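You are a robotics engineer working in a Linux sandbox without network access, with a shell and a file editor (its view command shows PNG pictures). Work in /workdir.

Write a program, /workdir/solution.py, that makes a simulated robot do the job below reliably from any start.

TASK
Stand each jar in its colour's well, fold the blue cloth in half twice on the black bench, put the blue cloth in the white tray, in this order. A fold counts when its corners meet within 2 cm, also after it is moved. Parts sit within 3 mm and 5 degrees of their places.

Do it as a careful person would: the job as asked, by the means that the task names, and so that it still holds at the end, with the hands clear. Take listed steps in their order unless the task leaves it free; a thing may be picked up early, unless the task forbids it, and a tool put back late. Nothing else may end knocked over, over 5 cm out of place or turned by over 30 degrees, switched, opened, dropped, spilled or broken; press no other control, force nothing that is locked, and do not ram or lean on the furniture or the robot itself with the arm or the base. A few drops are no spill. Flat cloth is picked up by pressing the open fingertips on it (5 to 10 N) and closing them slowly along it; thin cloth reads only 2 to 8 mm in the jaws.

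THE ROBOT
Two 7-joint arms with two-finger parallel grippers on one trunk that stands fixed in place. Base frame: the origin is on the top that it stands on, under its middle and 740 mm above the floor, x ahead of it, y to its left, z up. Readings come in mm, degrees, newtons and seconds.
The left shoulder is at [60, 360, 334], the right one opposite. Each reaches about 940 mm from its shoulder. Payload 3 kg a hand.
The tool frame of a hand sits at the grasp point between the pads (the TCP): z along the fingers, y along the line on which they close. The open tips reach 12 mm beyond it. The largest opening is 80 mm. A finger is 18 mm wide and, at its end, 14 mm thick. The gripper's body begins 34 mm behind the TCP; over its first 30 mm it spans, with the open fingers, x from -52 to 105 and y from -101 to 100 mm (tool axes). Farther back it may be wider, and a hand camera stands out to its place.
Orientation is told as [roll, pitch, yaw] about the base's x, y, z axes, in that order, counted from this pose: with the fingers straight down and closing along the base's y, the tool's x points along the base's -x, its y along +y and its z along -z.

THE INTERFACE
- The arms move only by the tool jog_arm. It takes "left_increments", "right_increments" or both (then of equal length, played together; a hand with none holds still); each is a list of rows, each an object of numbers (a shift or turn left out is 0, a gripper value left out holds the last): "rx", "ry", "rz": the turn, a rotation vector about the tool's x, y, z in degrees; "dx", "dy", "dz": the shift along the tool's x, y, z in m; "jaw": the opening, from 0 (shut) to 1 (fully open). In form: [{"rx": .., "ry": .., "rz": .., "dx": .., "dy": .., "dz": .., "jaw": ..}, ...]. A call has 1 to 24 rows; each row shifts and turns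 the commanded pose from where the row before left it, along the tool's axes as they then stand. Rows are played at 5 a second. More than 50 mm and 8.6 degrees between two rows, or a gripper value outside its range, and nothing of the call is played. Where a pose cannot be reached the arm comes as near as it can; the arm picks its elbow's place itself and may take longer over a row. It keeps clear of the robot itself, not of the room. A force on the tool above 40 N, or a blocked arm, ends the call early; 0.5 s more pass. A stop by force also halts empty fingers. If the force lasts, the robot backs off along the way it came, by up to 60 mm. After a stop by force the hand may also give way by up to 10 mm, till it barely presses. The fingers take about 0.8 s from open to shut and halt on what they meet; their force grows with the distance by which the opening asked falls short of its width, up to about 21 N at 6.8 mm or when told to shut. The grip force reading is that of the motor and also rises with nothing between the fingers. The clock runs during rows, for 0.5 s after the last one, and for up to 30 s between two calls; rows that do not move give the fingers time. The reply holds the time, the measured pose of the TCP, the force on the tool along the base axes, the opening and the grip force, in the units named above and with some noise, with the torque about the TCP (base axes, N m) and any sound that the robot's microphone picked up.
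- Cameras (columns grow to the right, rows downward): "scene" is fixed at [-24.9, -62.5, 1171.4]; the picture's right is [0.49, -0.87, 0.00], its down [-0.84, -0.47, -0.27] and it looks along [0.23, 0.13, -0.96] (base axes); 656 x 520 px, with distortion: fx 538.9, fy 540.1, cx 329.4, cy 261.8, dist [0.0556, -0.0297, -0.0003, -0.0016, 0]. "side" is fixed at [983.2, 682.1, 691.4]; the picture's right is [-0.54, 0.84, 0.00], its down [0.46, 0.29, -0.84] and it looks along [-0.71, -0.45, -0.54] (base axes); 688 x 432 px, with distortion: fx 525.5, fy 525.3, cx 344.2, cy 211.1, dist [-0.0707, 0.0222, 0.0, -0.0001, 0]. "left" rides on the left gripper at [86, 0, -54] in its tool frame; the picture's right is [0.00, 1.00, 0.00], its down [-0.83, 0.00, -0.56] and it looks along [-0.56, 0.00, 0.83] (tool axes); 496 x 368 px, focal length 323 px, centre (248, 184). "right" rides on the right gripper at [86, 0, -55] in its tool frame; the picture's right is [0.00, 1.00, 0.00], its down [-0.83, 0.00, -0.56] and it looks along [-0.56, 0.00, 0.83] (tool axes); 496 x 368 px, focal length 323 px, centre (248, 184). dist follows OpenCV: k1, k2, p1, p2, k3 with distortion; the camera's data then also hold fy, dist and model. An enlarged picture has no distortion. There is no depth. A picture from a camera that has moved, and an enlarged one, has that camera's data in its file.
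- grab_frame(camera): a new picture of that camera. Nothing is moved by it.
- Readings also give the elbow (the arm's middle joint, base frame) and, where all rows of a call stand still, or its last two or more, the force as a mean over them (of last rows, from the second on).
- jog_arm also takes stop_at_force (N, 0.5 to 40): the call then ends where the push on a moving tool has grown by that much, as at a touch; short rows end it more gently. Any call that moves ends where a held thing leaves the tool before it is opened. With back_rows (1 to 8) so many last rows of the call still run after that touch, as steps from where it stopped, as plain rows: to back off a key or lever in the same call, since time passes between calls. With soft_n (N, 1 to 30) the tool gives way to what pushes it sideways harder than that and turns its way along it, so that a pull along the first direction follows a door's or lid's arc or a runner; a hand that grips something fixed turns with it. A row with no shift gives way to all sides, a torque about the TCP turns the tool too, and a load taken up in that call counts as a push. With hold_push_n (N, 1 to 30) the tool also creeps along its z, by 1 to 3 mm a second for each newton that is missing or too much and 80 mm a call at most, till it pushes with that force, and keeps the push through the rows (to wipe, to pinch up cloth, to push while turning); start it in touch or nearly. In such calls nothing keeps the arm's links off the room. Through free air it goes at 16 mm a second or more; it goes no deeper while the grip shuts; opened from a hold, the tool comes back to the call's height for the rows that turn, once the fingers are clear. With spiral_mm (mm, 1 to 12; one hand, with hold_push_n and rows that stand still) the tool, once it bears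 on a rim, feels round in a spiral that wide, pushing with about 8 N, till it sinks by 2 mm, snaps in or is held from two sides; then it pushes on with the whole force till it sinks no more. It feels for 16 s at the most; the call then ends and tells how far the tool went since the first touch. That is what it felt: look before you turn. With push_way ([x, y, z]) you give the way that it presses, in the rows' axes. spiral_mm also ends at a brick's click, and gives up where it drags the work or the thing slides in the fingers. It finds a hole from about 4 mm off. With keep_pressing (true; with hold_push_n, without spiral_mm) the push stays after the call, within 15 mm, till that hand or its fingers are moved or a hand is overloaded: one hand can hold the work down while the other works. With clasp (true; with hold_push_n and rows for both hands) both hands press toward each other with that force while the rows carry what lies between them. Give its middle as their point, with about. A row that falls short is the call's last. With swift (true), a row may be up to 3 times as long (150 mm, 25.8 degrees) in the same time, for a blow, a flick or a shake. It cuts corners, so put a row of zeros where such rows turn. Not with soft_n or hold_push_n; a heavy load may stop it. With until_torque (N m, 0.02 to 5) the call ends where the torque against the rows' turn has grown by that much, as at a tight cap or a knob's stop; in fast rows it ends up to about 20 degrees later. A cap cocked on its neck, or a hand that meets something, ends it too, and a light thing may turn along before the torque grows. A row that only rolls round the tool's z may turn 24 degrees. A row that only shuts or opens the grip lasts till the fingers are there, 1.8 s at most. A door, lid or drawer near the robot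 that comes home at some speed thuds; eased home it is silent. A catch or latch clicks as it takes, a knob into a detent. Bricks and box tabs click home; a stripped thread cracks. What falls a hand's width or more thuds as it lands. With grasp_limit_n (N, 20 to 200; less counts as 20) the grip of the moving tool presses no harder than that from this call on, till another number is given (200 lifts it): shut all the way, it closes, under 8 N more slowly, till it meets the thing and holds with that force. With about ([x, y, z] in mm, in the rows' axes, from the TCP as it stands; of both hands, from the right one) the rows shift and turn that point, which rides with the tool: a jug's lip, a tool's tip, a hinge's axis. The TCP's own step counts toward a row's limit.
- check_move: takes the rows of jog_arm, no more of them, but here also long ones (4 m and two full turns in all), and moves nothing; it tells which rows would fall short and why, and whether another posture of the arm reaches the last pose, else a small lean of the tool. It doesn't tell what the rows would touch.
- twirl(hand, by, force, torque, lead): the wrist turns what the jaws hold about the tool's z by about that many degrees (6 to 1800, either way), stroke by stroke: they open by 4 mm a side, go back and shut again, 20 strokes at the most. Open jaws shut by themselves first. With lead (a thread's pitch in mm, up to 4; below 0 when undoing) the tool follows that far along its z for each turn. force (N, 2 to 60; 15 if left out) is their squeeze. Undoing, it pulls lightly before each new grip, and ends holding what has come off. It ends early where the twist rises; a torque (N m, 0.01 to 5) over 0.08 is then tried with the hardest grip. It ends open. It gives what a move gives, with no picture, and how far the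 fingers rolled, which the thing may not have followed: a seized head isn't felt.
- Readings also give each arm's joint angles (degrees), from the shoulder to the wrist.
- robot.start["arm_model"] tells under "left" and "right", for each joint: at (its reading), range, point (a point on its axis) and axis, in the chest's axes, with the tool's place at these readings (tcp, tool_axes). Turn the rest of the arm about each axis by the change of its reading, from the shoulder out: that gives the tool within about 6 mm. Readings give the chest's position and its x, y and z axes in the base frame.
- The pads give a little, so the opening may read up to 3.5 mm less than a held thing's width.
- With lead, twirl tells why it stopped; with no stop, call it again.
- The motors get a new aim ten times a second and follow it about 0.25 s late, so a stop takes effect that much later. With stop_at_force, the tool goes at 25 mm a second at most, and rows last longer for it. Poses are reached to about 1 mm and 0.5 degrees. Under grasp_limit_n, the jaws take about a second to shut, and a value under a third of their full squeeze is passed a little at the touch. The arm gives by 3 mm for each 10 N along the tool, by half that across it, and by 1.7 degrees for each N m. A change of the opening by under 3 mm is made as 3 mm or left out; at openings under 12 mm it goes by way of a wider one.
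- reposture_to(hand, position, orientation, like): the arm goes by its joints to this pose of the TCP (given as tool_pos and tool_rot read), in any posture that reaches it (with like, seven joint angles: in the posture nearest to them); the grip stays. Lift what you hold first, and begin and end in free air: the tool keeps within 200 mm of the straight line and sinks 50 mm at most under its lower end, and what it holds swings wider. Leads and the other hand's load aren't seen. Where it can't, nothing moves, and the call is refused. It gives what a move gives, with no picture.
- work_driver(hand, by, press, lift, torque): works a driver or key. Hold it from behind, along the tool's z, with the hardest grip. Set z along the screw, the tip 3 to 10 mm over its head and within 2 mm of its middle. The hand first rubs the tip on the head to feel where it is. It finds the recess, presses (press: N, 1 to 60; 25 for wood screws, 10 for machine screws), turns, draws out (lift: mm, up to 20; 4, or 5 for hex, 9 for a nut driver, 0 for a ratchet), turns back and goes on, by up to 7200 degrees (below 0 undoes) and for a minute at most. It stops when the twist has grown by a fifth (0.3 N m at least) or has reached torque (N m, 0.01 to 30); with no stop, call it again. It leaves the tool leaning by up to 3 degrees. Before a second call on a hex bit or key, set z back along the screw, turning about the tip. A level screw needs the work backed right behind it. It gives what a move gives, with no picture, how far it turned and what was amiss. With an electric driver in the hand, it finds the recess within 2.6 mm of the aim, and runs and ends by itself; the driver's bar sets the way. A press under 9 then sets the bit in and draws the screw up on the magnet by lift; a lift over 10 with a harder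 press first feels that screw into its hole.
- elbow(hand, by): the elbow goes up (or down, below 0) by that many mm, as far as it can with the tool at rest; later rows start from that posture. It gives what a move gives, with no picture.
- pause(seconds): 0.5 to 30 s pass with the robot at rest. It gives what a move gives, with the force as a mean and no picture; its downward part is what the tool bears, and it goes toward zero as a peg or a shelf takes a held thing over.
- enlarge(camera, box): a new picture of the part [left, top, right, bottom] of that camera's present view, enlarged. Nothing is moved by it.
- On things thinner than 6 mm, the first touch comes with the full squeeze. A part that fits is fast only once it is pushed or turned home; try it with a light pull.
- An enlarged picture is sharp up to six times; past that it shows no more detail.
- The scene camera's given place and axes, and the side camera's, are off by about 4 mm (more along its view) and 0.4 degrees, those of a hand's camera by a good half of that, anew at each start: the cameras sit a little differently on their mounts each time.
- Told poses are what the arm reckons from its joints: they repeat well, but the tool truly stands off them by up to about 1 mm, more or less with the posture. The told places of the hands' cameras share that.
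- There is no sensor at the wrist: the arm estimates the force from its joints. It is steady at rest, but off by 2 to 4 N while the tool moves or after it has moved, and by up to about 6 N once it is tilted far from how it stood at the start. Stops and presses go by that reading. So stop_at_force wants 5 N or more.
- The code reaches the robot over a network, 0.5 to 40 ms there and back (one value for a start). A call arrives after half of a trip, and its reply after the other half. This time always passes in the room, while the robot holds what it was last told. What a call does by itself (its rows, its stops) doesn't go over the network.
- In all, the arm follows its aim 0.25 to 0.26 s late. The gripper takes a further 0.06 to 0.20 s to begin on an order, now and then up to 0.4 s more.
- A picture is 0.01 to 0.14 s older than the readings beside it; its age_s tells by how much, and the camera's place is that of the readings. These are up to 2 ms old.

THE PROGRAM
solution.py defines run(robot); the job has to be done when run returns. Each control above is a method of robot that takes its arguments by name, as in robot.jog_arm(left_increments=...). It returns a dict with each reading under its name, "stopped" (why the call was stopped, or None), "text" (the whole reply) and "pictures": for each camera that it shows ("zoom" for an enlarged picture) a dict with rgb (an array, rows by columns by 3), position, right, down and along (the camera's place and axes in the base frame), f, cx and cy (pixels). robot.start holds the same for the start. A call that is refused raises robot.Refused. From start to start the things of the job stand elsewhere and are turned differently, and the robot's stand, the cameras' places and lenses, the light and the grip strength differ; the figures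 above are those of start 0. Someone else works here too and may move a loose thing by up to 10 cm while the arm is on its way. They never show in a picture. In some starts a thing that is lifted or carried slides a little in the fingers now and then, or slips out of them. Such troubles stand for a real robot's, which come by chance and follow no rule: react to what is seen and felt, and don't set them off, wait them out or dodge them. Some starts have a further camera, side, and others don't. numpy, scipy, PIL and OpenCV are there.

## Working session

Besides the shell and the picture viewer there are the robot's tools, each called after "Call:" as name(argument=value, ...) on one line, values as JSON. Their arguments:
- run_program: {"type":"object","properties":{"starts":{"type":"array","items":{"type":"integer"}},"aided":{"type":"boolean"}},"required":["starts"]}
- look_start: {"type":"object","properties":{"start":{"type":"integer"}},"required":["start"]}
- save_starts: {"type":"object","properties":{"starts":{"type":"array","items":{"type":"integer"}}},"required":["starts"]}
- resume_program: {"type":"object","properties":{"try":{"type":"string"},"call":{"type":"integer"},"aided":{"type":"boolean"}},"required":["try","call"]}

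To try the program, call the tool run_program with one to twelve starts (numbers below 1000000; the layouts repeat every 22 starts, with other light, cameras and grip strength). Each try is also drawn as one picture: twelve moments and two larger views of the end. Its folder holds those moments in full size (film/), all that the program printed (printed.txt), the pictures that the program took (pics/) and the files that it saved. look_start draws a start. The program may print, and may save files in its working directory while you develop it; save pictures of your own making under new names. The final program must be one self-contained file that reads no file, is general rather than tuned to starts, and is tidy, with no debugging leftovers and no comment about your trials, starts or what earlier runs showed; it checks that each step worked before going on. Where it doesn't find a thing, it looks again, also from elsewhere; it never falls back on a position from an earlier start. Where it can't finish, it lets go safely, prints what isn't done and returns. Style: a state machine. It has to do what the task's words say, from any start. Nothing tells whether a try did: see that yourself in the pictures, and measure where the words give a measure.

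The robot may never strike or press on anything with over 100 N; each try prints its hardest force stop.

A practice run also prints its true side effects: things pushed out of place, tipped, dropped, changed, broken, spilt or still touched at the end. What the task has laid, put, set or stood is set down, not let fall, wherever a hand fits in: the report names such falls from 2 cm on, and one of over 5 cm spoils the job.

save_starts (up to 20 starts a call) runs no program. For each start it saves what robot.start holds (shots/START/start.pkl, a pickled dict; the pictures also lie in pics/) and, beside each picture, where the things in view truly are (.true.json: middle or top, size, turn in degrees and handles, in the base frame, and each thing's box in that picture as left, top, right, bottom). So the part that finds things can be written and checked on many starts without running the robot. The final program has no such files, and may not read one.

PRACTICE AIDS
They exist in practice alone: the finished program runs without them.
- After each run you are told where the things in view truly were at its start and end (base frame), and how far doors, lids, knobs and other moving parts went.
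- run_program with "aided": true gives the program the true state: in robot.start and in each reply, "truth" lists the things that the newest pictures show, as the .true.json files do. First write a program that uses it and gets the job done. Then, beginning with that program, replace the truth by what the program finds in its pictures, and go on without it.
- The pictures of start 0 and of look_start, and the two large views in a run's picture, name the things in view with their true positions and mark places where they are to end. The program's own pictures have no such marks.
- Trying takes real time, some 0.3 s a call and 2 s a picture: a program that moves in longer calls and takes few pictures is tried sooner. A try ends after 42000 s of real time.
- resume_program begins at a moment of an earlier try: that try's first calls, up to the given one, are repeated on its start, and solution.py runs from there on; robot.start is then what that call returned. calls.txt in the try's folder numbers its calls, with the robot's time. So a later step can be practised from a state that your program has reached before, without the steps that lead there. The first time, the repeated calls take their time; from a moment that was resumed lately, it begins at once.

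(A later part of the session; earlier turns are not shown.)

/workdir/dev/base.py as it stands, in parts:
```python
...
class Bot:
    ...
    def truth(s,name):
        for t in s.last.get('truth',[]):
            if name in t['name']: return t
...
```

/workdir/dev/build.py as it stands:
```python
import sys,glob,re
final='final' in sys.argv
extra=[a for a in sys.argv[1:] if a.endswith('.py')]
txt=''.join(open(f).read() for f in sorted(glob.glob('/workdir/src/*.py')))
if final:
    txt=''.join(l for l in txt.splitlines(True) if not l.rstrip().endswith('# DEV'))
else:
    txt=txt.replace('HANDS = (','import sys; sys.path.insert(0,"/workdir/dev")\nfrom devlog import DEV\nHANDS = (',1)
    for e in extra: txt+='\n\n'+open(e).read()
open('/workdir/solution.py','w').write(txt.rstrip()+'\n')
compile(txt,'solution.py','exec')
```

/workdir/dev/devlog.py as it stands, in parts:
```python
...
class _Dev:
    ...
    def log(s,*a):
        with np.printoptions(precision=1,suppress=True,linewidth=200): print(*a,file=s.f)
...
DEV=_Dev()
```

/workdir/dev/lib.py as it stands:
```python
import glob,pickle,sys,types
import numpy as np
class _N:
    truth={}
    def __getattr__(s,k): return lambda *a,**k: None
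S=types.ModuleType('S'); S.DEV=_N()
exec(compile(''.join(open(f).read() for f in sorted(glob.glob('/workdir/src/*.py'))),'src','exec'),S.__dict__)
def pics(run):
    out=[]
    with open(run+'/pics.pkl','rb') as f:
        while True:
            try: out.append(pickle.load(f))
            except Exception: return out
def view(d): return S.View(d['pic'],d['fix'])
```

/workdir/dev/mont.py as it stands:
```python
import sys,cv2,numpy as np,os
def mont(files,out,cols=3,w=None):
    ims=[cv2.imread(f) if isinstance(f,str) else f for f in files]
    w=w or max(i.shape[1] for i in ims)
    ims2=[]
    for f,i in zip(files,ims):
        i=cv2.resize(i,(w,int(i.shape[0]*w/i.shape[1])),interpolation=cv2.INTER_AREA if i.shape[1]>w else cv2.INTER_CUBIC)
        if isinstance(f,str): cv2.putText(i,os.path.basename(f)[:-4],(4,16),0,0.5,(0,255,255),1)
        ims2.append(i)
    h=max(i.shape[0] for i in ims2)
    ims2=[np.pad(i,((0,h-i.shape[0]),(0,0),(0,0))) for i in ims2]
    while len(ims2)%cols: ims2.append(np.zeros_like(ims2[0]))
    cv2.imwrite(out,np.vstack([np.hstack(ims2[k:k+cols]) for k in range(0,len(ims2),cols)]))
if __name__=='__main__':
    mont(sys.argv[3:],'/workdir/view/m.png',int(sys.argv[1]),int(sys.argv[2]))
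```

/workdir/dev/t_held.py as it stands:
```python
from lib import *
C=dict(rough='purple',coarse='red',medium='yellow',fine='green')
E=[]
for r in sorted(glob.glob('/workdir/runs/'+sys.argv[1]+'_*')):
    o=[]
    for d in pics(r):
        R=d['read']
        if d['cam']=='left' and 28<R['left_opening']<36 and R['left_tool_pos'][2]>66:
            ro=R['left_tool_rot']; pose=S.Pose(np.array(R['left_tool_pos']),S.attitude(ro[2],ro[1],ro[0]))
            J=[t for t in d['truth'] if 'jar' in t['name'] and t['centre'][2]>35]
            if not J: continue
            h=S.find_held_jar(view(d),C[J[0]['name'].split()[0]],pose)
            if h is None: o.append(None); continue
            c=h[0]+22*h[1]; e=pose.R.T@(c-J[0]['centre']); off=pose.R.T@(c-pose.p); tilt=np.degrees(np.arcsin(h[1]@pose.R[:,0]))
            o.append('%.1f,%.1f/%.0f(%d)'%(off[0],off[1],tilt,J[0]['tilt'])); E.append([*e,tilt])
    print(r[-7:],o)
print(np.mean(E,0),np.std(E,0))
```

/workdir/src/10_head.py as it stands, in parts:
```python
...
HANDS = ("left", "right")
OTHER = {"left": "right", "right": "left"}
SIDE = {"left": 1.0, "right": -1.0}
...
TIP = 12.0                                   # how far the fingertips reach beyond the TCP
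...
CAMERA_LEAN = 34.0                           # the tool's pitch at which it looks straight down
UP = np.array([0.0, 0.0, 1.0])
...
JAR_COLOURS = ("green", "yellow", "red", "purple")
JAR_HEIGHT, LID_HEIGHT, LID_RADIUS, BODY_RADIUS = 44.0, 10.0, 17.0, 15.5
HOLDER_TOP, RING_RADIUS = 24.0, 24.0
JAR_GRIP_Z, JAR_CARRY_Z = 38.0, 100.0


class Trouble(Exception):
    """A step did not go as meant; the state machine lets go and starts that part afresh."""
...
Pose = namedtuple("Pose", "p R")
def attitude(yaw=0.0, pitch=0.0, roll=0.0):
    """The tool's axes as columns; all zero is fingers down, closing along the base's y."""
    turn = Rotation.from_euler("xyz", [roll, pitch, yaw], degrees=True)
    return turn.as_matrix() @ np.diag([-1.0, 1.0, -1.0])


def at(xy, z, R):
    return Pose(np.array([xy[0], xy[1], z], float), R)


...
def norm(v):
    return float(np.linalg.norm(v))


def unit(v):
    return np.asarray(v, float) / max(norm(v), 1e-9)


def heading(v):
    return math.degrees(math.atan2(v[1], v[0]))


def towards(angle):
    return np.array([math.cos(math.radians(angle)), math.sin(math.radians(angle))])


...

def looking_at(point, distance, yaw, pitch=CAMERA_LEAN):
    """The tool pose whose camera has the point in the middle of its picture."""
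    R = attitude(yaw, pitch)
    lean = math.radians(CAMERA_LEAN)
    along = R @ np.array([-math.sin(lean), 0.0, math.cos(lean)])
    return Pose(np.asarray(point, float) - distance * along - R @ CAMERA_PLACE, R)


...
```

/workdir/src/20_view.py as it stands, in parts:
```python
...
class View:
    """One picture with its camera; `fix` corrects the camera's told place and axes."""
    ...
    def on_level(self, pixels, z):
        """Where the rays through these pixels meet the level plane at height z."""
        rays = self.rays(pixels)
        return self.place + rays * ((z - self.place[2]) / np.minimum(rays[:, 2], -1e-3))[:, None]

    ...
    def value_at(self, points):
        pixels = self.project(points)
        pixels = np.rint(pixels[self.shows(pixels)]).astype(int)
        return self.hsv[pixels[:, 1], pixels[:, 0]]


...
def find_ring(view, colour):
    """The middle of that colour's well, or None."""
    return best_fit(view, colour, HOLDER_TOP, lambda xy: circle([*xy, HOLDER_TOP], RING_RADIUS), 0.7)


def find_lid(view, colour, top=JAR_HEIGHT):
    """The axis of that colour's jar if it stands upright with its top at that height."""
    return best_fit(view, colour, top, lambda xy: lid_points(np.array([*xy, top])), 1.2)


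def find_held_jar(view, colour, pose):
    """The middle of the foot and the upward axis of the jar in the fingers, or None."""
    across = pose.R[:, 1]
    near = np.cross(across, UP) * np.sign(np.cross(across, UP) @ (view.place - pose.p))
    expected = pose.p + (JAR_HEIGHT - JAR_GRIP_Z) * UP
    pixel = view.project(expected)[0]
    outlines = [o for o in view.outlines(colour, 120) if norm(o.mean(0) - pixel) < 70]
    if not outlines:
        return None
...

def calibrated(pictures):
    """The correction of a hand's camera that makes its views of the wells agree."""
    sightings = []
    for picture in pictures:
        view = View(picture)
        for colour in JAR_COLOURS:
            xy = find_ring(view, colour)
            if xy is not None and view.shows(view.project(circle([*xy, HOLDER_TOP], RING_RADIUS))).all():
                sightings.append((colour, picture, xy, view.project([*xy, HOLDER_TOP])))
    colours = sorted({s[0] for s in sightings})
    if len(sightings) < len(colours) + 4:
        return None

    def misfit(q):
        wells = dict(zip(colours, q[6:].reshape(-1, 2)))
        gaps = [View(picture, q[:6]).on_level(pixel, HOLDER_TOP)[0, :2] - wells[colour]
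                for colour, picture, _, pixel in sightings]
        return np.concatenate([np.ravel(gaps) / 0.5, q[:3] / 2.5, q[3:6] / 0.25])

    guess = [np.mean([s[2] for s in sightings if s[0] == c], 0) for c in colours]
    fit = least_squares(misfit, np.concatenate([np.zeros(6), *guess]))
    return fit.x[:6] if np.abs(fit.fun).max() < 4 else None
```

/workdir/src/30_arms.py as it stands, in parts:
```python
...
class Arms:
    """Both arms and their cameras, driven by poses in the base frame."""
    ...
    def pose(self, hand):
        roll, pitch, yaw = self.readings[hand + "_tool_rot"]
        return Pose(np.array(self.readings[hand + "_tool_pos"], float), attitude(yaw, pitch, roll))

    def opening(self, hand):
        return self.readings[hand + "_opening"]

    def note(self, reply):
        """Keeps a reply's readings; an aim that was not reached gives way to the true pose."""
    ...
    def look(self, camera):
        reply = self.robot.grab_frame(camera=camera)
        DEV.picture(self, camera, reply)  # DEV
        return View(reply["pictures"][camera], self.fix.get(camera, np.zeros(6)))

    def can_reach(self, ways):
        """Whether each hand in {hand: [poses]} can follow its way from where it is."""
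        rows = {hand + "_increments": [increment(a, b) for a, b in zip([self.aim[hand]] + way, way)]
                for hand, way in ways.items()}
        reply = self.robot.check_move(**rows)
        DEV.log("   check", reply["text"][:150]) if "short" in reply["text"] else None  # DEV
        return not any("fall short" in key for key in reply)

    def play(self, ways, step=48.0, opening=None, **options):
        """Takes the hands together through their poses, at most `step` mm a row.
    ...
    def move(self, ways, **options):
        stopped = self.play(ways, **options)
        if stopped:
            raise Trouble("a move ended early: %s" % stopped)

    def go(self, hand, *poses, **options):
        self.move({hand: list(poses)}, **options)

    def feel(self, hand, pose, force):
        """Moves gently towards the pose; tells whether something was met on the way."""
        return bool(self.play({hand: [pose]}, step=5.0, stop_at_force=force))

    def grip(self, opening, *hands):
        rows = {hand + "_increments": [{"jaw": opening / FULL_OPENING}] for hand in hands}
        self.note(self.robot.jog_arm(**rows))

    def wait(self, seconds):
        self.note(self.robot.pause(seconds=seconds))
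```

View /workdir/view/m.png

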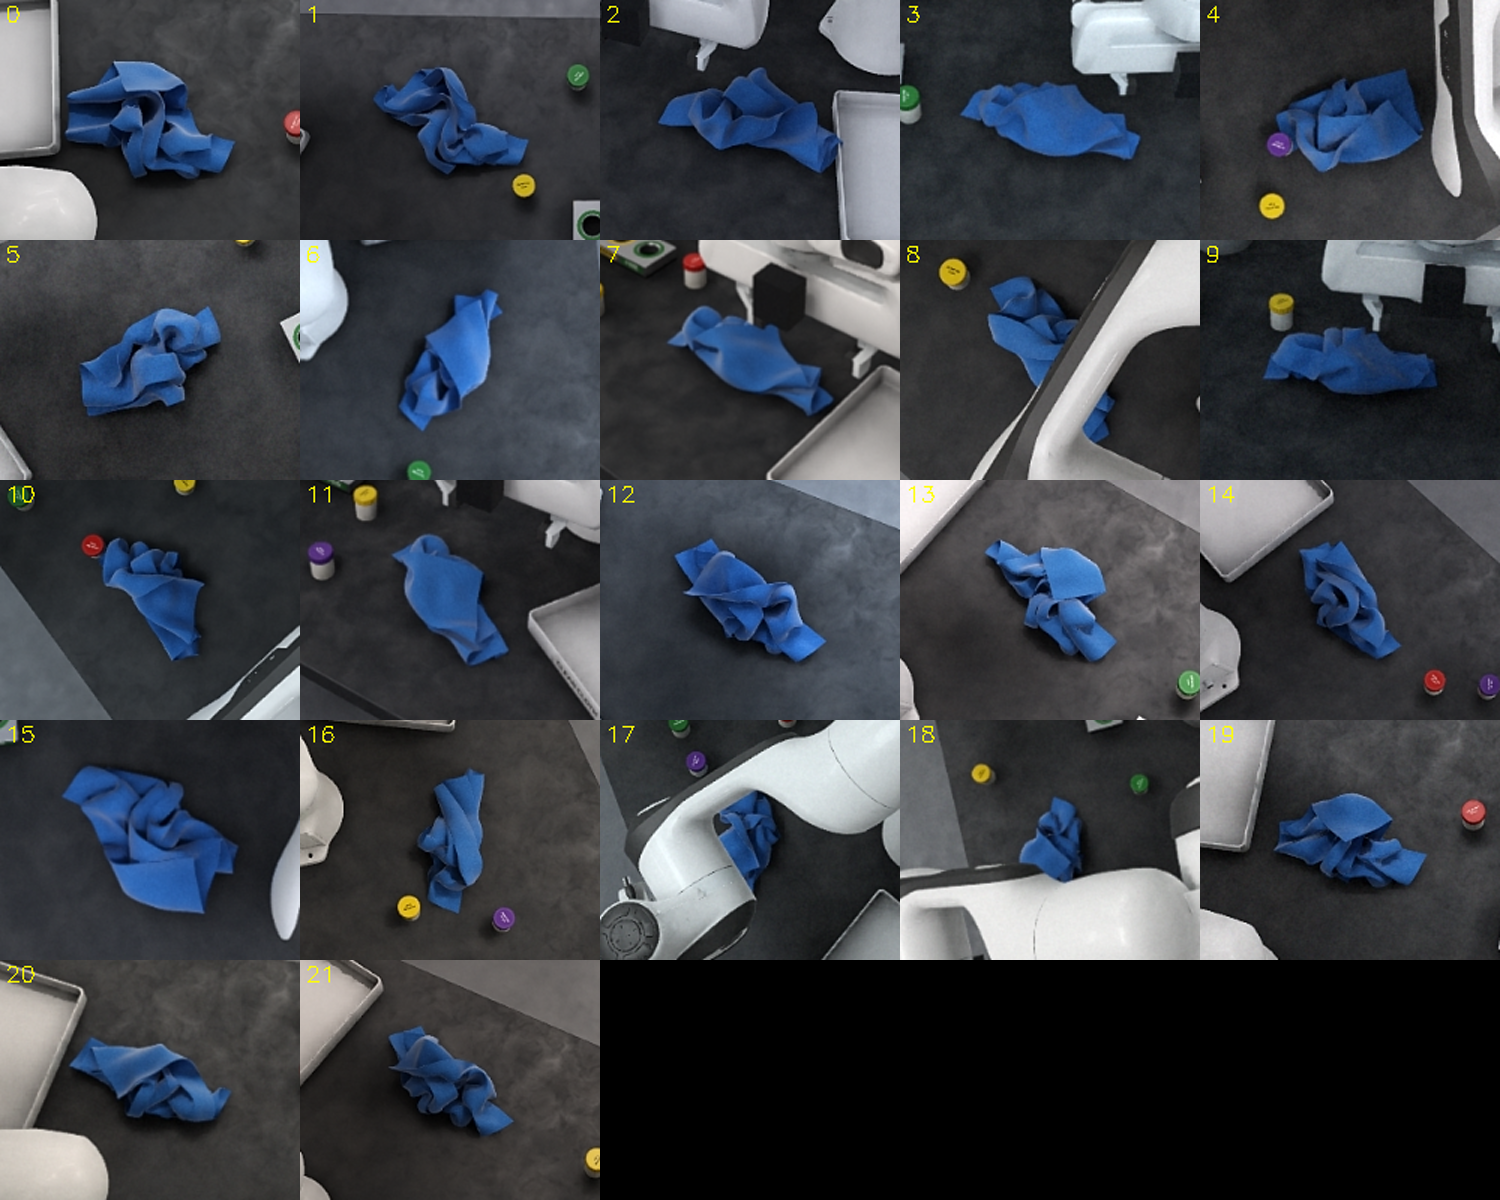

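```bash
cd /workdir/dev; python3 t_held.py 007; python3 - <<'E'
from lib import *
from mont import mont
import cv2
ims=[]
for r in ('007_start0','007_start3'):
    for d in pics('/workdir/runs/'+r):
        R=d['read']
        if d['cam']=='left' and 28<R['left_opening']<36 and R['left_tool_pos'][2]>66:
            J=[t for t in d['truth'] if 'jar' in t['name'] and t['centre'][2]>35]
            ro=R['left_tool_rot']; pose=S.Pose(np.array(R['left_tool_pos']),S.attitude(ro[2],ro[1],ro[0]))
            if J: print(r,np.round(pose.R.T@(J[0]['centre']-pose.p),1),J[0]['tilt'],J[0]['foot_top_z'],R['left_opening'],R['left_tool_pos'][2])
            ims.append(cv2.cvtColor(d['pic']['rgb'],cv2.COLOR_RGB2BGR)[130:,100:400])
mont(ims,'/workdir/view/m.png',4,360)
E
```

```text
_start0 ['-0.4,-1.0/3(0)', '-0.5,-0.4/3(0)', '1.0,-0.3/2(0)', '0.6,-0.5/3(0)', '3.4,-0.7/2(0)', '3.2,-0.5/3(0)', '-1.0,-0.9/3(0)', '-1.3,-0.6/2(0)']
_start1 ['-3.0,0.2/1(0)', '0.4,0.5/3(0)', '-2.1,0.6/4(1)', '-1.8,0.0/3(0)', '1.2,0.5/3(0)', '0.5,0.2/3(0)', '0.6,0.3/3(1)', '0.4,0.2/3(1)']
start13 ['-2.3,-0.5/4(0)', '-3.0,-0.5/4(0)', '-2.1,-0.7/3(0)', '-2.6,-0.7/3(0)', '-1.5,-0.7/3(0)', '-1.2,-0.6/3(0)', '-1.8,-1.0/4(0)', '-3.0,-0.2/3(0)']
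start18 ['-0.9,-0.1/4(0)', '-1.1,-0.3/3(0)', '0.4,-0.7/3(0)', '-0.0,-0.4/3(0)', '-1.6,-0.5/3(0)', '-1.5,-0.5/3(0)']
_start2 []
start20 ['-2.5,0.2/2(0)', '-1.6,0.9/3(0)', '-1.2,0.7/3(0)', '-1.8,0.5/3(0)', '-0.7,0.2/2(0)', '-0.6,0.6/3(0)', '-1.6,0.8/3(0)', '-1.2,0.9/1(0)']
start21 ['-3.9,-0.2/3(0)', '-2.8,-0.2/3(0)', '-1.7,0.1/4(0)', '-3.0,-0.0/4(0)', '-1.8,-0.2/4(0)', '-2.2,-0.5/4(0)', '-3.0,-0.0/4(0)', '-3.3,-0.3/3(0)']
_start3 ['-7.4,1.1/-4(0)', '-1.1,0.4/1(0)', '-6.1,0.8/5(1)', '-5.3,0.4/5(1)', '1.7,0.5/3(0)', '1.7,0.5/4(0)', '-4.0,0.4/0(0)', '-1.1,0.7/2(0)']
_start4 ['-0.7,0.5/4(0)', '-0.9,-0.1/4(0)', '-0.3,0.2/4(0)', '-0.5,0.2/4(0)', '0.7,0.3/4(0)', '0.1,0.3/3(0)', '-2.0,0.1/-5(6)', '1.3,0.0/-2(6)']
_start5 ['-1.3,0.1/4(0)', '-1.2,-0.4/3(0)', '-1.2,-0.2/3(0)', '-1.2,-0.5/3(0)', '-0.7,-0.3/3(0)', '-0.4,-0.3/3(0)', '-1.8,-0.3/3(1)', '-2.4,-0.6/3(0)']
_start6 ['-1.8,-1.3/3(0)', '-1.8,-1.0/4(0)', '-1.3,-0.8/3(0)', '-1.5,-1.0/4(0)', '-0.5,-0.8/3(0)', '-0.2,-0.9/3(0)', '-2.0,-0.8/2(0)', '-3.0,-1.1/2(0)']
_start9 ['-1.7,-0.2/2(0)', '-1.1,-0.3/3(0)', '0.1,-0.7/4(0)', '-0.3,-0.4/4(0)', '1.2,-0.5/4(0)', '0.5,-0.7/4(0)', '0.4,-0.6/3(1)', '0.3,-0.1/3(1)']
[-1.10005467 -0.15216178  0.64548773  2.88821275] [1.29746961 0.58895673 1.55601634 1.46528156]
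007_start0 [ 0.6  0.3 16.6] 0 [62.0, 106.0] 32.9 100.6
007_start0 [-0.   0.1 16.4] 0 [37.0, 81.0] 32.8 75.4
007_start0 [ 1.2 -0.6 15.9] 0 [62.0, 106.0] 33.0 99.9
007_start0 [ 1.3  0.4 16.3] 0 [37.0, 81.0] 33.0 75.3
007_start0 [ 4.6 -0.5 15.9] 0 [63.0, 107.0] 33.5 100.9
007_start0 [ 3.8 -0.3 16. ] 0 [37.0, 82.0] 33.5 75.0
007_start0 [ 0.7 -0.3 16.5] 0 [62.0, 106.0] 32.8 100.5
007_start0 [ 1.2  0.2 16.6] 0 [36.0, 80.0] 32.8 74.6
007_start3 [ 0.2  0.5 16.1] 0 [62.0, 106.0] 33.1 100.1
007_start3 [ 0.8  0.4 16.2] 0 [36.0, 81.0] 33.1 74.2
007_start3 [-6.2  1.4 15.3] 1 [61.0, 106.0] 33.1 99.3
007_start3 [-6.8  1.2 15.2] 1 [36.0, 81.0] 33.0 74.2
007_start3 [ 1.3  1.1 16.2] 0 [62.0, 106.0] 32.8 100.2
007_start3 [ 1.3  0.9 16.2] 0 [37.0, 81.0] 32.8 75.2
007_start3 [-0.4  0.1 16.1] 0 [62.0, 106.0] 32.5 100.1
007_start3 [-0.1  1.1 16.4] 0 [36.0, 80.0] 32.5 74.4
```

View /workdir/view/m.png

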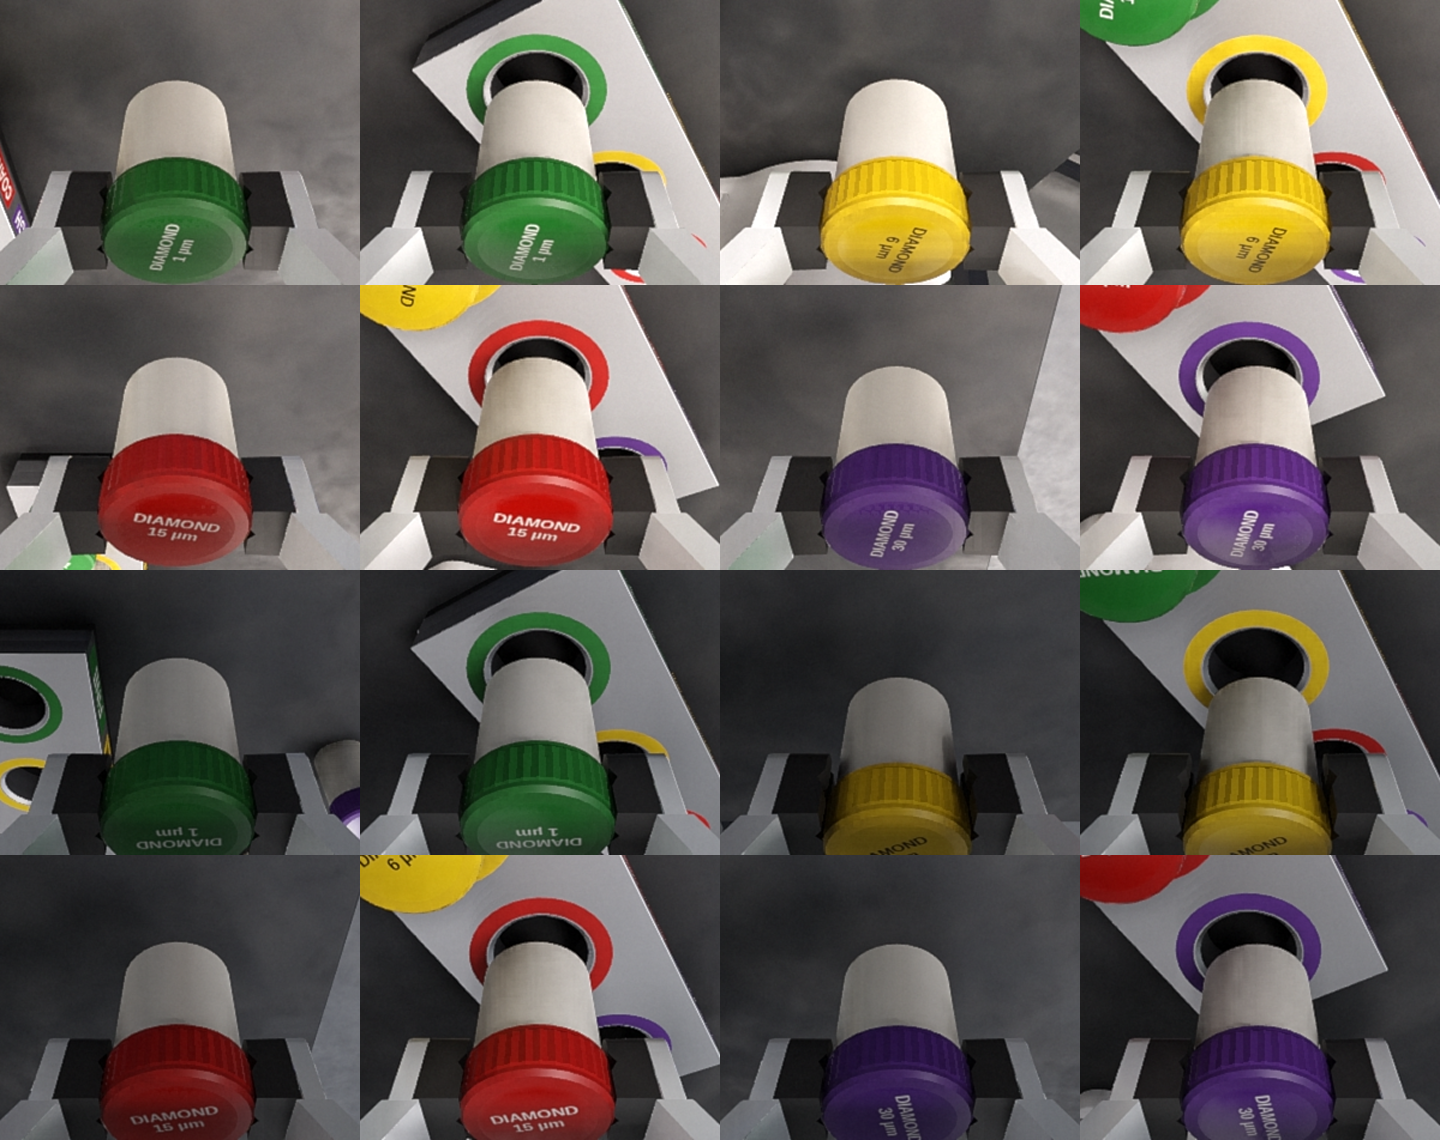

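```bash
cd /workdir; python3 - <<'E'
import re
s=open('src/20_view.py').read()
a=s.index('def find_held_jar'); b=s.index('def calibrated')
s=s[:a]+'''def foot_offset(view, pose, drop):
    """How far the foot of the jar in the fingers, `drop` below the TCP, stands off the TCP's
    plumb line. It is told by the white body's end against the dark; None if none is seen."""
    near = unit(np.append((view.place - pose.p)[:2], 0.0))
    spans = np.arange(BODY_RADIUS - 16, BODY_RADIUS + 12, 0.1)
    edges = []
    for aside in (-3.0, 0.0, 3.0):
        line = pose.p - drop * UP + aside * np.cross(UP, near) + spans[:, None] * near
        _, saturation, value = view.value_at(line).T
        white = value * (1 - saturation)
        dark = np.flatnonzero(white < 0.55 * np.median(white[:30]))
        if len(white) == len(spans) and len(dark) and dark[0] > 30:
            edges.append(spans[dark[0]] - math.sqrt(BODY_RADIUS ** 2 - aside ** 2))
    return float(np.median(edges)) * near[:2] if len(edges) > 1 else None


'''+s[b:]
open('src/20_view.py','w').write(s)
E
cat > dev/t_held.py <<'E'
from lib import *
C=dict(rough='purple',coarse='red',medium='yellow',fine='green')
E=[];G=[]
for r in sorted(glob.glob('/workdir/runs/'+sys.argv[1]+'_*')):
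    o=[]
    for d in pics(r):
        R=d['read']
        if d['cam']=='left' and 28<R['left_opening']<36 and 66<R['left_tool_pos'][2]<80:
            ro=R['left_tool_rot']; pose=S.Pose(np.array(R['left_tool_pos']),S.attitude(ro[2],ro[1],ro[0]))
            J=[t for t in d['truth'] if 'jar' in t['name'] and t['centre'][2]>35]
            if not J: continue
            c=C[J[0]['name'].split()[0]]
            h=S.foot_offset(view(d),pose,38); w=S.find_ring(view(d),c)
            if h is None or w is None: o.append((h,w)); continue
            H=[t for t in d['truth'] if 'holder' in t['name']][0]; a=np.radians(H['yaw']-90)
            k=S.JAR_COLOURS.index(c); tw=np.array(H['centre'][:2])+np.array([[np.cos(a),-np.sin(a)],[np.sin(a),np.cos(a)]])@[-4,90-60*k]
            e=pose.R[:2,:2].T@(pose.p[:2]+h-J[0]['centre'][:2]); g=pose.R[:2,:2].T@(w-tw)
            o.append('%.1f(%.1f|%.1f,%.1f)'%(h@pose.R[:2,0],e[0],*g)); E.append([*e,*g,*(e-g)])
    print(r[-7:],o)
print(np.mean(E,0).round(2),np.std(E,0).round(2))
E
cd dev; python3 t_held.py 007
```

```text
_start0 ['-0.9(-1.0|-1.3,-0.3)', '-0.1(-1.4|-1.2,-0.4)', '2.3(-1.5|-1.1,-0.4)', '-1.0(-2.1|-1.2,-0.6)']
_start1 ['-0.1(-1.1|0.1,0.0)', '-3.2(-2.0|-0.6,-0.4)', '-0.5(-1.3|-1.0,-0.2)', '-1.1(-1.4|-0.6,-0.5)']
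start13 ['-2.0(-0.0|0.3,-0.8)', '-2.6(-0.7|0.2,-0.8)', '-1.1(-0.5|0.3,-0.4)', '-1.4(0.1|0.8,-0.6)']
start18 ['-1.3(-0.1|0.4,0.5)', '-0.4(-0.6|0.2,0.3)', '-1.3(-0.6|-0.1,-0.2)']
_start2 []
start20 ['-0.8(-1.0|-0.8,0.4)', '-2.4(-2.2|-1.2,0.4)', '-0.6(-2.3|-1.1,0.5)', '0.1(-1.0|-1.1,0.8)']
start21 ['-1.1(-0.7|0.0,-0.3)', '-1.4(-0.5|-0.2,-0.3)', '-0.8(-0.1|0.0,-0.4)', '-0.3(0.6|-0.3,-0.9)']
_start3 ['-0.9(-1.7|-0.3,-0.6)', (array([-4.4008192, -7.7358122]), None), '-0.5(-1.8|-0.7,-0.5)', '-1.6(-1.5|-0.8,-0.9)']
_start4 ['-1.0(-1.0|-0.3,0.1)', '-1.6(-1.5|0.1,0.1)', '-0.7(-0.8|0.2,0.1)', '0.3(-1.9|0.0,-0.0)']
_start5 ['-0.7(-0.5|0.2,0.2)', '-2.1(-1.3|-0.2,0.2)', '-0.3(-0.3|-0.1,0.4)', '-1.6(-0.2|0.7,0.2)']
_start6 ['-0.1(0.3|1.4,-1.3)', '-0.6(-0.3|0.5,-0.8)', '1.0(-0.3|1.0,-1.0)', '-1.6(-1.1|-0.2,-1.3)']
_start9 ['-1.7(-2.0|0.3,-0.5)', '-1.7(-1.8|-0.8,-0.2)', '0.2(-0.5|-0.3,-0.5)', '-0.1(-1.0|-0.0,-0.6)']
[-0.97  0.   -0.2  -0.27 -0.76  0.28] [0.73 0.53 0.64 0.5  0.58 0.61]
```

```bash
cd /workdir; python3 - <<'E'
s=open('src/20_view.py').read()
s=s.replace('BODY_RADIUS','FOOT_RADIUS')
s+='''def find_cloth(view):
    """The outline of the largest blue thing, carried onto the bench top, or None."""
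    outlines = [view.on_level(o, CLOTH_THICKNESS)[:, :2] for o in view.outlines("blue", 60)]
    outlines = [o for o in outlines if np.abs(o.mean(0) - WORK_MIDDLE).max() < 600]
    return max(outlines, key=area, default=None)


'''
open('src/20_view.py','w').write(s)
s=open('src/10_head.py').read()
s=s.replace('LID_RADIUS, BODY_RADIUS = 44.0, 10.0, 17.0, 15.5','LID_RADIUS, FOOT_RADIUS = 44.0, 10.0, 17.0, 14.7')
s=s.replace('''HOLDER_TOP, RING_RADIUS = 24.0, 24.0
JAR_GRIP_Z, JAR_CARRY_Z = 38.0, 100.0
''','''HOLDER_TOP, WELL_FLOOR, RING_RADIUS = 24.0, 6.0, 24.0
JAR_GRIP_Z, TRAVEL_Z = 38.0, 130.0
CLOTH_THICKNESS = 1.9
WORK_MIDDLE = np.array([350.0, 150.0])
''')
s=s.replace('''def looking_at''','''def area(outline):
    return cv2.contourArea(np.float32(outline))


def gap_to_line(points, start, end):
    """How far each point is from the stretch between start and end."""
    share = np.clip((points - start) @ (end - start) / max(norm(end - start) ** 2, 1e-9), 0, 1)
    return np.linalg.norm(points - start - share[:, None] * (end - start), axis=1)


def looking_at''')
open('src/10_head.py','w').write(s)
s=open('src/30_arms.py').read()
s=s.replace('''    def grip(self''','''    def rise(self, z, *hands):
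        """Takes these hands straight up, as far as they are below that height."""
        low = [hand for hand in hands if self.aim[hand].p[2] < z - 1]
        if low:
            self.move({hand: [at(self.aim[hand].p, z, self.aim[hand].R)] for hand in low})

    def grip(self''')
s=s.replace('''pose, force):
        """Moves gently towards the pose; tells whether something was met on the way."""
        return bool(self.play({hand: [pose]}, step=5.0, stop_at_force=force))''','''pose, force, step=5.0):
        """Moves gently towards the pose; tells whether something was met on the way."""
        return bool(self.play({hand: [pose]}, step=step, stop_at_force=force))''')
open('src/30_arms.py','w').write(s)
E
cat > src/40_jars.py <<'E'
# ---------------------------------------------------------------- the jars

PARKED = {hand: at((400, 580 * SIDE[hand]), 480, attitude()) for hand in HANDS}
SURVEYS = [{"left": at((x, left), z, attitude(0, CAMERA_LEAN)),
            "right": at((x, right), z, attitude(0, CAMERA_LEAN))}
           for x, left, right, z in ((440, 420, -110, 360), (510, 200, -260, 300),
                                     (380, 540, 60, 400), (400, 260, -200, 440))]


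class JarSteps:
    """The states that stand the jars in their wells. The left hand does it; the right one
    only brings a jar nearer that the left cannot reach."""

    def __init__(self, arms):
        self.arms = arms
        self.wells, self.jars, self.seated = {}, {}, set()
        self.heap = None
        self.colour = self.hand = self.well_attitude = None
        self.surveys = 0

    def note_wells(self, view):
        for colour in JAR_COLOURS:
            ring = find_ring(view, colour)
            if ring is not None:
                self.wells[colour] = ring

    def note_jars(self, view):
        """Notes of each jar in view whether it is in its well, or else where it stands."""
        for colour in JAR_COLOURS:
            lid = find_lid(view, colour, WELL_FLOOR + JAR_HEIGHT)
            if lid is not None and colour in self.wells and norm(lid - self.wells[colour]) < 6:
                self.seated.add(colour)
                self.jars.pop(colour, None)
            elif (lid := find_lid(view, colour)) is not None:
                self.seated.discard(colour)
                self.jars[colour] = lid

    def obstacles(self):
        """Rows of x, y and radius for all that stands about, but for the jar in work."""
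        discs = [(*xy, LID_RADIUS) for colour, xy in self.jars.items() if colour != self.colour]
        discs += [(*xy, 48.0) for xy in self.wells.values()]
        if self.heap is not None:
            discs += [(*xy, 0.0) for xy in self.heap[::4]]
        return np.array(discs)

    def room(self, start, end):
        discs = self.obstacles()
        return (gap_to_line(discs[:, :2], start, end) - discs[:, 2]).min()

    def survey(self):
        """Looks over the bench with both hands' cameras, from another place each time."""
        arms = self.arms
        poses = SURVEYS[self.surveys % len(SURVEYS)]
        self.surveys += 1
        arms.rise(TRAVEL_Z + 50, *HANDS)
        arms.move({hand: [poses[hand]] for hand in HANDS}, opening=60)
        views = [arms.look(hand) for hand in ("right", "left")]
        for view in views:
            self.note_wells(view)
        for view in views:
            self.note_jars(view)
        self.heap = max((o for o in map(find_cloth, views) if o is not None), key=area, default=None)
        DEV.log("survey", self.wells, self.jars, self.seated)  # DEV
        if len(self.wells) < len(JAR_COLOURS):
            return self.survey
        return self.choose_jar if "left" in arms.fix else self.calibrate

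    def calibrate(self):
        """Views the wells from several sides to learn how the left camera truly sits."""
        arms = self.arms
        arms.go("right", PARKED["right"])
        middle = np.append(np.mean(list(self.wells.values()), 0), HOLDER_TOP)
        pictures = []
        for yaw, pitch, distance in ((-30, 34, 260), (-80, 30, 200), (-130, 15, 200),
                                     (-100, 0, 220), (-55, 15, 240)):
            pose = looking_at(middle, distance, yaw, pitch)
            if arms.can_reach({"left": [pose]}) and not arms.play({"left": [pose]}):
                view = arms.look("left")
                pictures.append(view.picture)
            fix = calibrated(pictures) if len(pictures) > 2 else None
            if fix is not None:
                arms.fix["left"] = fix
                DEV.log("fix", fix)  # DEV
                for picture in pictures:
                    self.note_wells(View(picture, fix))
                return self.choose_jar
        return self.survey

    def choose_jar(self):
        """Takes next the jar that has the most room about it."""
        if len(self.seated) == len(JAR_COLOURS):
            return self.check_jars
        if not self.jars:
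            return self.survey

        def room_about(colour):
            self.colour = colour
            return self.room(self.jars[colour], self.jars[colour])

        self.colour = max(self.jars, key=room_about)
        return self.approach_jar

    def grasp_attitudes(self, hand, xy):
        """Ways to turn the hand over a jar: those with room for the fingers come first."""
        def merit(yaw):
            reach = 37 * towards(yaw + 90)
            room = min(self.room(xy + reach, xy + reach), self.room(xy - reach, xy - reach))
            return min(room, 30) - 0.05 * abs(yaw + 100 * SIDE[hand])

        yaws = [SIDE[hand] * yaw for yaw in range(-180, 1, 15)]
        return [attitude(yaw) for yaw in sorted(yaws, key=merit, reverse=True)]

    def approach_jar(self):
        arms, xy = self.arms, self.jars[self.colour]
        for hand in HANDS:
            if norm(arms.aim[OTHER[hand]].p - PARKED[OTHER[hand]].p) > 20:
                arms.rise(TRAVEL_Z + 50, OTHER[hand])
                arms.go(OTHER[hand], PARKED[OTHER[hand]])
            now = arms.aim[hand]
            for R in self.grasp_attitudes(hand, xy):
                way = [at(now.p, max(now.p[2], TRAVEL_Z), now.R), at(xy, TRAVEL_Z, R), at(xy, 85, R)]
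                if arms.can_reach({hand: way + [at(xy, JAR_GRIP_Z, R)]}):
                    self.hand = hand
                    arms.go(hand, *way, opening=60)
                    return self.grasp_jar
        del self.jars[self.colour]
        raise Trouble("no hand reaches the %s jar" % self.colour)

    def grasp_jar(self):
        """Looks before the fingers go down and again before they shut."""
        arms, hand, colour = self.arms, self.hand, self.colour
        R, expected = arms.aim[hand].R, self.jars.pop(colour)
        view = arms.look(hand)
        xy = find_lid(view, colour)
        if xy is None:
            return self.survey
        self.jars[colour] = xy
        if norm(xy - expected) > 15:
            return self.approach_jar
        arms.go(hand, at(xy, 62, R))
        met = arms.feel(hand, at(xy, JAR_GRIP_Z, R), 8)
        between_fingers = find_lid(arms.look(hand), colour)
        DEV.log("grasp", colour, xy, between_fingers, met)  # DEV
        if arms.pose(hand).p[2] > JAR_GRIP_Z + 4 or (between_fingers is not None and norm(between_fingers - xy) > 6):
            arms.go(hand, at(xy, 85, R))
            return self.grasp_jar
        arms.grip(0, hand)
        if not self.holds_jar():
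            raise Trouble("the %s jar is not in the fingers" % colour)
        del self.jars[colour]
        return self.carry_jar if hand == "left" else self.bring_jar_nearer

    def holds_jar(self):
        return abs(self.arms.opening(self.hand) - 2 * LID_RADIUS) < 4.5

    def carrying_way(self, goal, R):
        """The way to a place with the jar in hand: just off the bench where that is clear."""
        now = self.arms.aim[self.hand]
        start = now.p[:2] + min(norm(goal - now.p[:2]), 20) * unit(goal - now.p[:2])
        z = JAR_GRIP_Z + (10 if self.room(start, goal) > 42 else 62)
        return [at(now.p, z, now.R), at(goal, z, R)]

    def set_jar_down(self):
        """Stands the jar in hand on the nearest free spot that the left hand can come to."""
        arms, hand = self.arms, self.hand
        now = arms.aim[hand]
        spots = [np.array([x, y], float) for x in range(290, 451, 20) for y in range(-150, 151, 20)]
        spot = max(spots, key=lambda xy: min(self.room(xy, xy), 70) - 0.02 * norm(xy - now.p[:2]))
        arms.rise(JAR_GRIP_Z + 32 if now.p[2] > JAR_GRIP_Z + 2 else 0, hand)
        arms.go(hand, *self.carrying_way(spot, now.R), at(spot, JAR_GRIP_Z + 10, now.R))
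        arms.feel(hand, at(spot, JAR_GRIP_Z - 0.5, now.R), 6, step=2.0)
        arms.grip(60, hand)
        arms.rise(TRAVEL_Z, hand)
        self.jars[self.colour] = spot

    def bring_jar_nearer(self):
        self.set_jar_down()
        return self.approach_jar

    def carry_jar(self):
        arms, well = self.arms, self.wells[self.colour]
        before = well + [95, 0]
        over = HOLDER_TOP + JAR_GRIP_Z + 13
        for yaw in (-120, -105, -135, -90, -70):
            R = attitude(yaw)
            way = self.carrying_way(before, R)
            height = max(over, way[-1].p[2])
            way += [at(before, height, R), at(well, height, R), at(well, over, R)]
            if arms.can_reach({"left": way + [at(well, WELL_FLOOR + JAR_GRIP_Z, R)]}):
                arms.go("left", *way, step=35.0)
                return self.seat_jar
        raise Trouble("the %s well is out of reach" % self.colour)

    def seat_jar(self):
        """Sets the jar's foot over the ring by sight and lowers it by feel."""
        arms, colour = self.arms, self.colour
        R, drop = arms.aim["left"].R, JAR_GRIP_Z
        for nudge in ((0, 0), (0, 0), (1.5, 0), (-1.5, 0), (0, 1.5), (0, -1.5)):
            if not self.holds_jar():
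                raise Trouble("the %s jar has slipped out" % colour)
            view, expected = arms.look("left"), self.wells[colour]
            self.note_wells(view)
            offset = foot_offset(view, arms.pose("left"), drop)
            DEV.log("seat", colour, expected, self.wells[colour], offset)  # DEV
            if norm(self.wells[colour] - expected) > 10:
                arms.rise(JAR_GRIP_Z + 62, "left")
                return self.carry_jar
            xy = self.wells[colour] + R[:2, :2] @ nudge - (0 if offset is None else offset)
            arms.go("left", at(xy, HOLDER_TOP + drop + 5, R))
            if not arms.feel("left", at(xy, HOLDER_TOP + drop - 6, R), 6, step=2.0):
                arms.feel("left", at(xy, WELL_FLOOR + drop, R), 7, step=2.5)
            z = arms.pose("left").p[2]
            if z < WELL_FLOOR + drop + 7 and self.holds_jar():
                return self.release_jar
            drop = max(JAR_GRIP_Z, z - HOLDER_TOP)
            arms.rise(HOLDER_TOP + drop + 13, "left")
        raise Trouble("the %s jar does not go in" % colour)

    def release_jar(self):
        arms = self.arms
        arms.grip(46, "left")
        arms.rise(TRAVEL_Z, "left")
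        view = arms.look("left")
        self.note_wells(view)
        self.note_jars(view)
        DEV.log("released", self.colour, self.seated, self.jars, {k: (t["centre"], t["tilt"]) for k, t in DEV.truth.items() if "jar" in k})  # DEV
        return self.choose_jar

    def check_jars(self):
        """Looks down on the holder once more, to see all four jars in their wells."""
        arms = self.arms
        middle = np.append(np.mean(list(self.wells.values()), 0), HOLDER_TOP)
        arms.go("left", looking_at(middle, 260, -50, 25))
        self.seated.clear()
        view = arms.look("left")
        self.note_wells(view)
        self.note_jars(view)
        DEV.log("check", self.wells, self.seated, self.jars)  # DEV
        return None if len(self.seated) == len(JAR_COLOURS) else self.survey

    def recover(self):
        """Puts down a jar that is still held, and looks afresh."""
        if self.hand and self.holds_jar():
            self.set_jar_down()
        elif self.hand:
            self.arms.grip(50, self.hand)
        return self.survey


E
cat > src/90_run.py <<'E'
# ---------------------------------------------------------------- the state machine

def work(robot, part, state, steps):
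    """Runs one part's states until one names no successor; tells whether that was reached."""
    for _ in range(steps):
        DEV.log("STATE", state.__name__)  # DEV
        try:
            state = state()
        except (Trouble, robot.Refused) as trouble:
            DEV.log("TROUBLE", trouble)  # DEV
            state = part.recover
        if state is None:
            return True
    return False


E
cat > dev/x2.py <<'E'
import os
START=int(os.getcwd().split('start')[-1])
def DOWNVIEW(x,y,z=400,yaw=0): return looking_at([x,y,0],z+80,yaw)
def top(A,x=350,y=100):
    A.rise(110,*HANDS)
    A.move({'left':[DOWNVIEW(x,y)],'right':[at((400,-400),330,attitude(45))]},opening=80)
    v=A.look('left'); o=find_cloth(v); return v,o
def pinch(A,places,w=50,push=7):
    # places {hand:(xy,R)}
    A.move({h:[at(xy,110,R),at(xy,35,R)] for h,(xy,R) in places.items()},opening=w)
    for h,(xy,R) in places.items(): A.feel(h,at(xy,TIP,R),6,step=4)
    rows=[{'jaw':o/80} for o in np.arange(w,11,-6.0)]+[{'jaw':0}]*4
    A.note(A.robot.jog_arm(**{h+'_increments':rows for h in places},hold_push_n=push))
    DEV.log('pinched',[A.opening(h) for h in places])
def yaw_for(hand,close,pref):
    # yaw with closing direction `close` (deg), nearest to pref
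    return pref+(close-90-pref+90)%180-90
def lay(A,hand,start,way,length,R):
    A.go(hand,at(A.aim[hand].p,120,A.aim[hand].R),at(start,length+40,R),step=40)
    A.wait(0.6)
    end=start+way*(length+40)
    A.go(hand,at(end,20,R),at(end+way*30,16,R),step=35)
    A.grip(50,hand); A.rise(90,hand)
def run(robot):
    A=Arms(robot); J=JarSteps(A)
    ok=work(robot,J,J.survey,60); DEV.log('JARS',ok)
    v,o=top(A,330,200)
    # 1: heap end toward -y
    m=o.mean(0); u=np.linalg.svd(o-m,full_matrices=False)[2][0]; u*=-np.sign(u[1])
    e=o[np.argmax(o@u)]; g=e-unit(e-m)*25
    R=attitude(yaw_for('left',heading(u)+90,-45))
    pinch(A,{'left':(g,R)},w=70)
    lay(A,'left',np.array([390,200.]),np.array([0,-1.]),400,R)
    for k in range(2):
        v,o=top(A,380,50)
        rel=np.array([390,-270.]) if k==0 else np.array([390,280.])
        e=o[np.argmax(np.linalg.norm(o-rel,axis=1))]
        near=o[np.linalg.norm(o-e,axis=1)<45]; u=unit(near.mean(0)-e)
        var=(START+k)%3
        DEV.log('tip',e,u,'len',norm(e-rel),'var',var)
        hand='left' if k==0 else 'right'
        if hand=='right': A.go('left',at((400,480),330,attitude(-45)))
        pref=-45 if hand=='left' else 45
        if var==0: g=e+u*28; R=attitude(yaw_for(hand,heading(u)+90,pref)); w=44
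        elif var==1: g=e+u*35; R=attitude(yaw_for(hand,heading(u),pref)); w=44
        else: g=e+u*18; R=attitude(yaw_for(hand,heading(u),pref)); w=60
        pinch(A,{hand:(g,R)},w=w); A.look(hand)
        if k==0: lay(A,hand,np.array([390,-190.]),np.array([0,1.]),400,R)
        else: lay(A,hand,np.array([390,200.]),np.array([0,-1.]),400,R)
    v,o=top(A,380,-30)
E
python3 dev/build.py dev/x2.py; grep -c . solution.py
```

```text
570
```

```bash
cd /workdir; sed -i "s/'right':\[at((400,-400),330,attitude(45))\]/'right':[PARKED['right']]/; s/A.go('left',at((400,480),330,attitude(-45)))/A.go('left',PARKED['left'])/" dev/x2.py; python3 dev/build.py dev/x2.py
```

```text
(no output)
```

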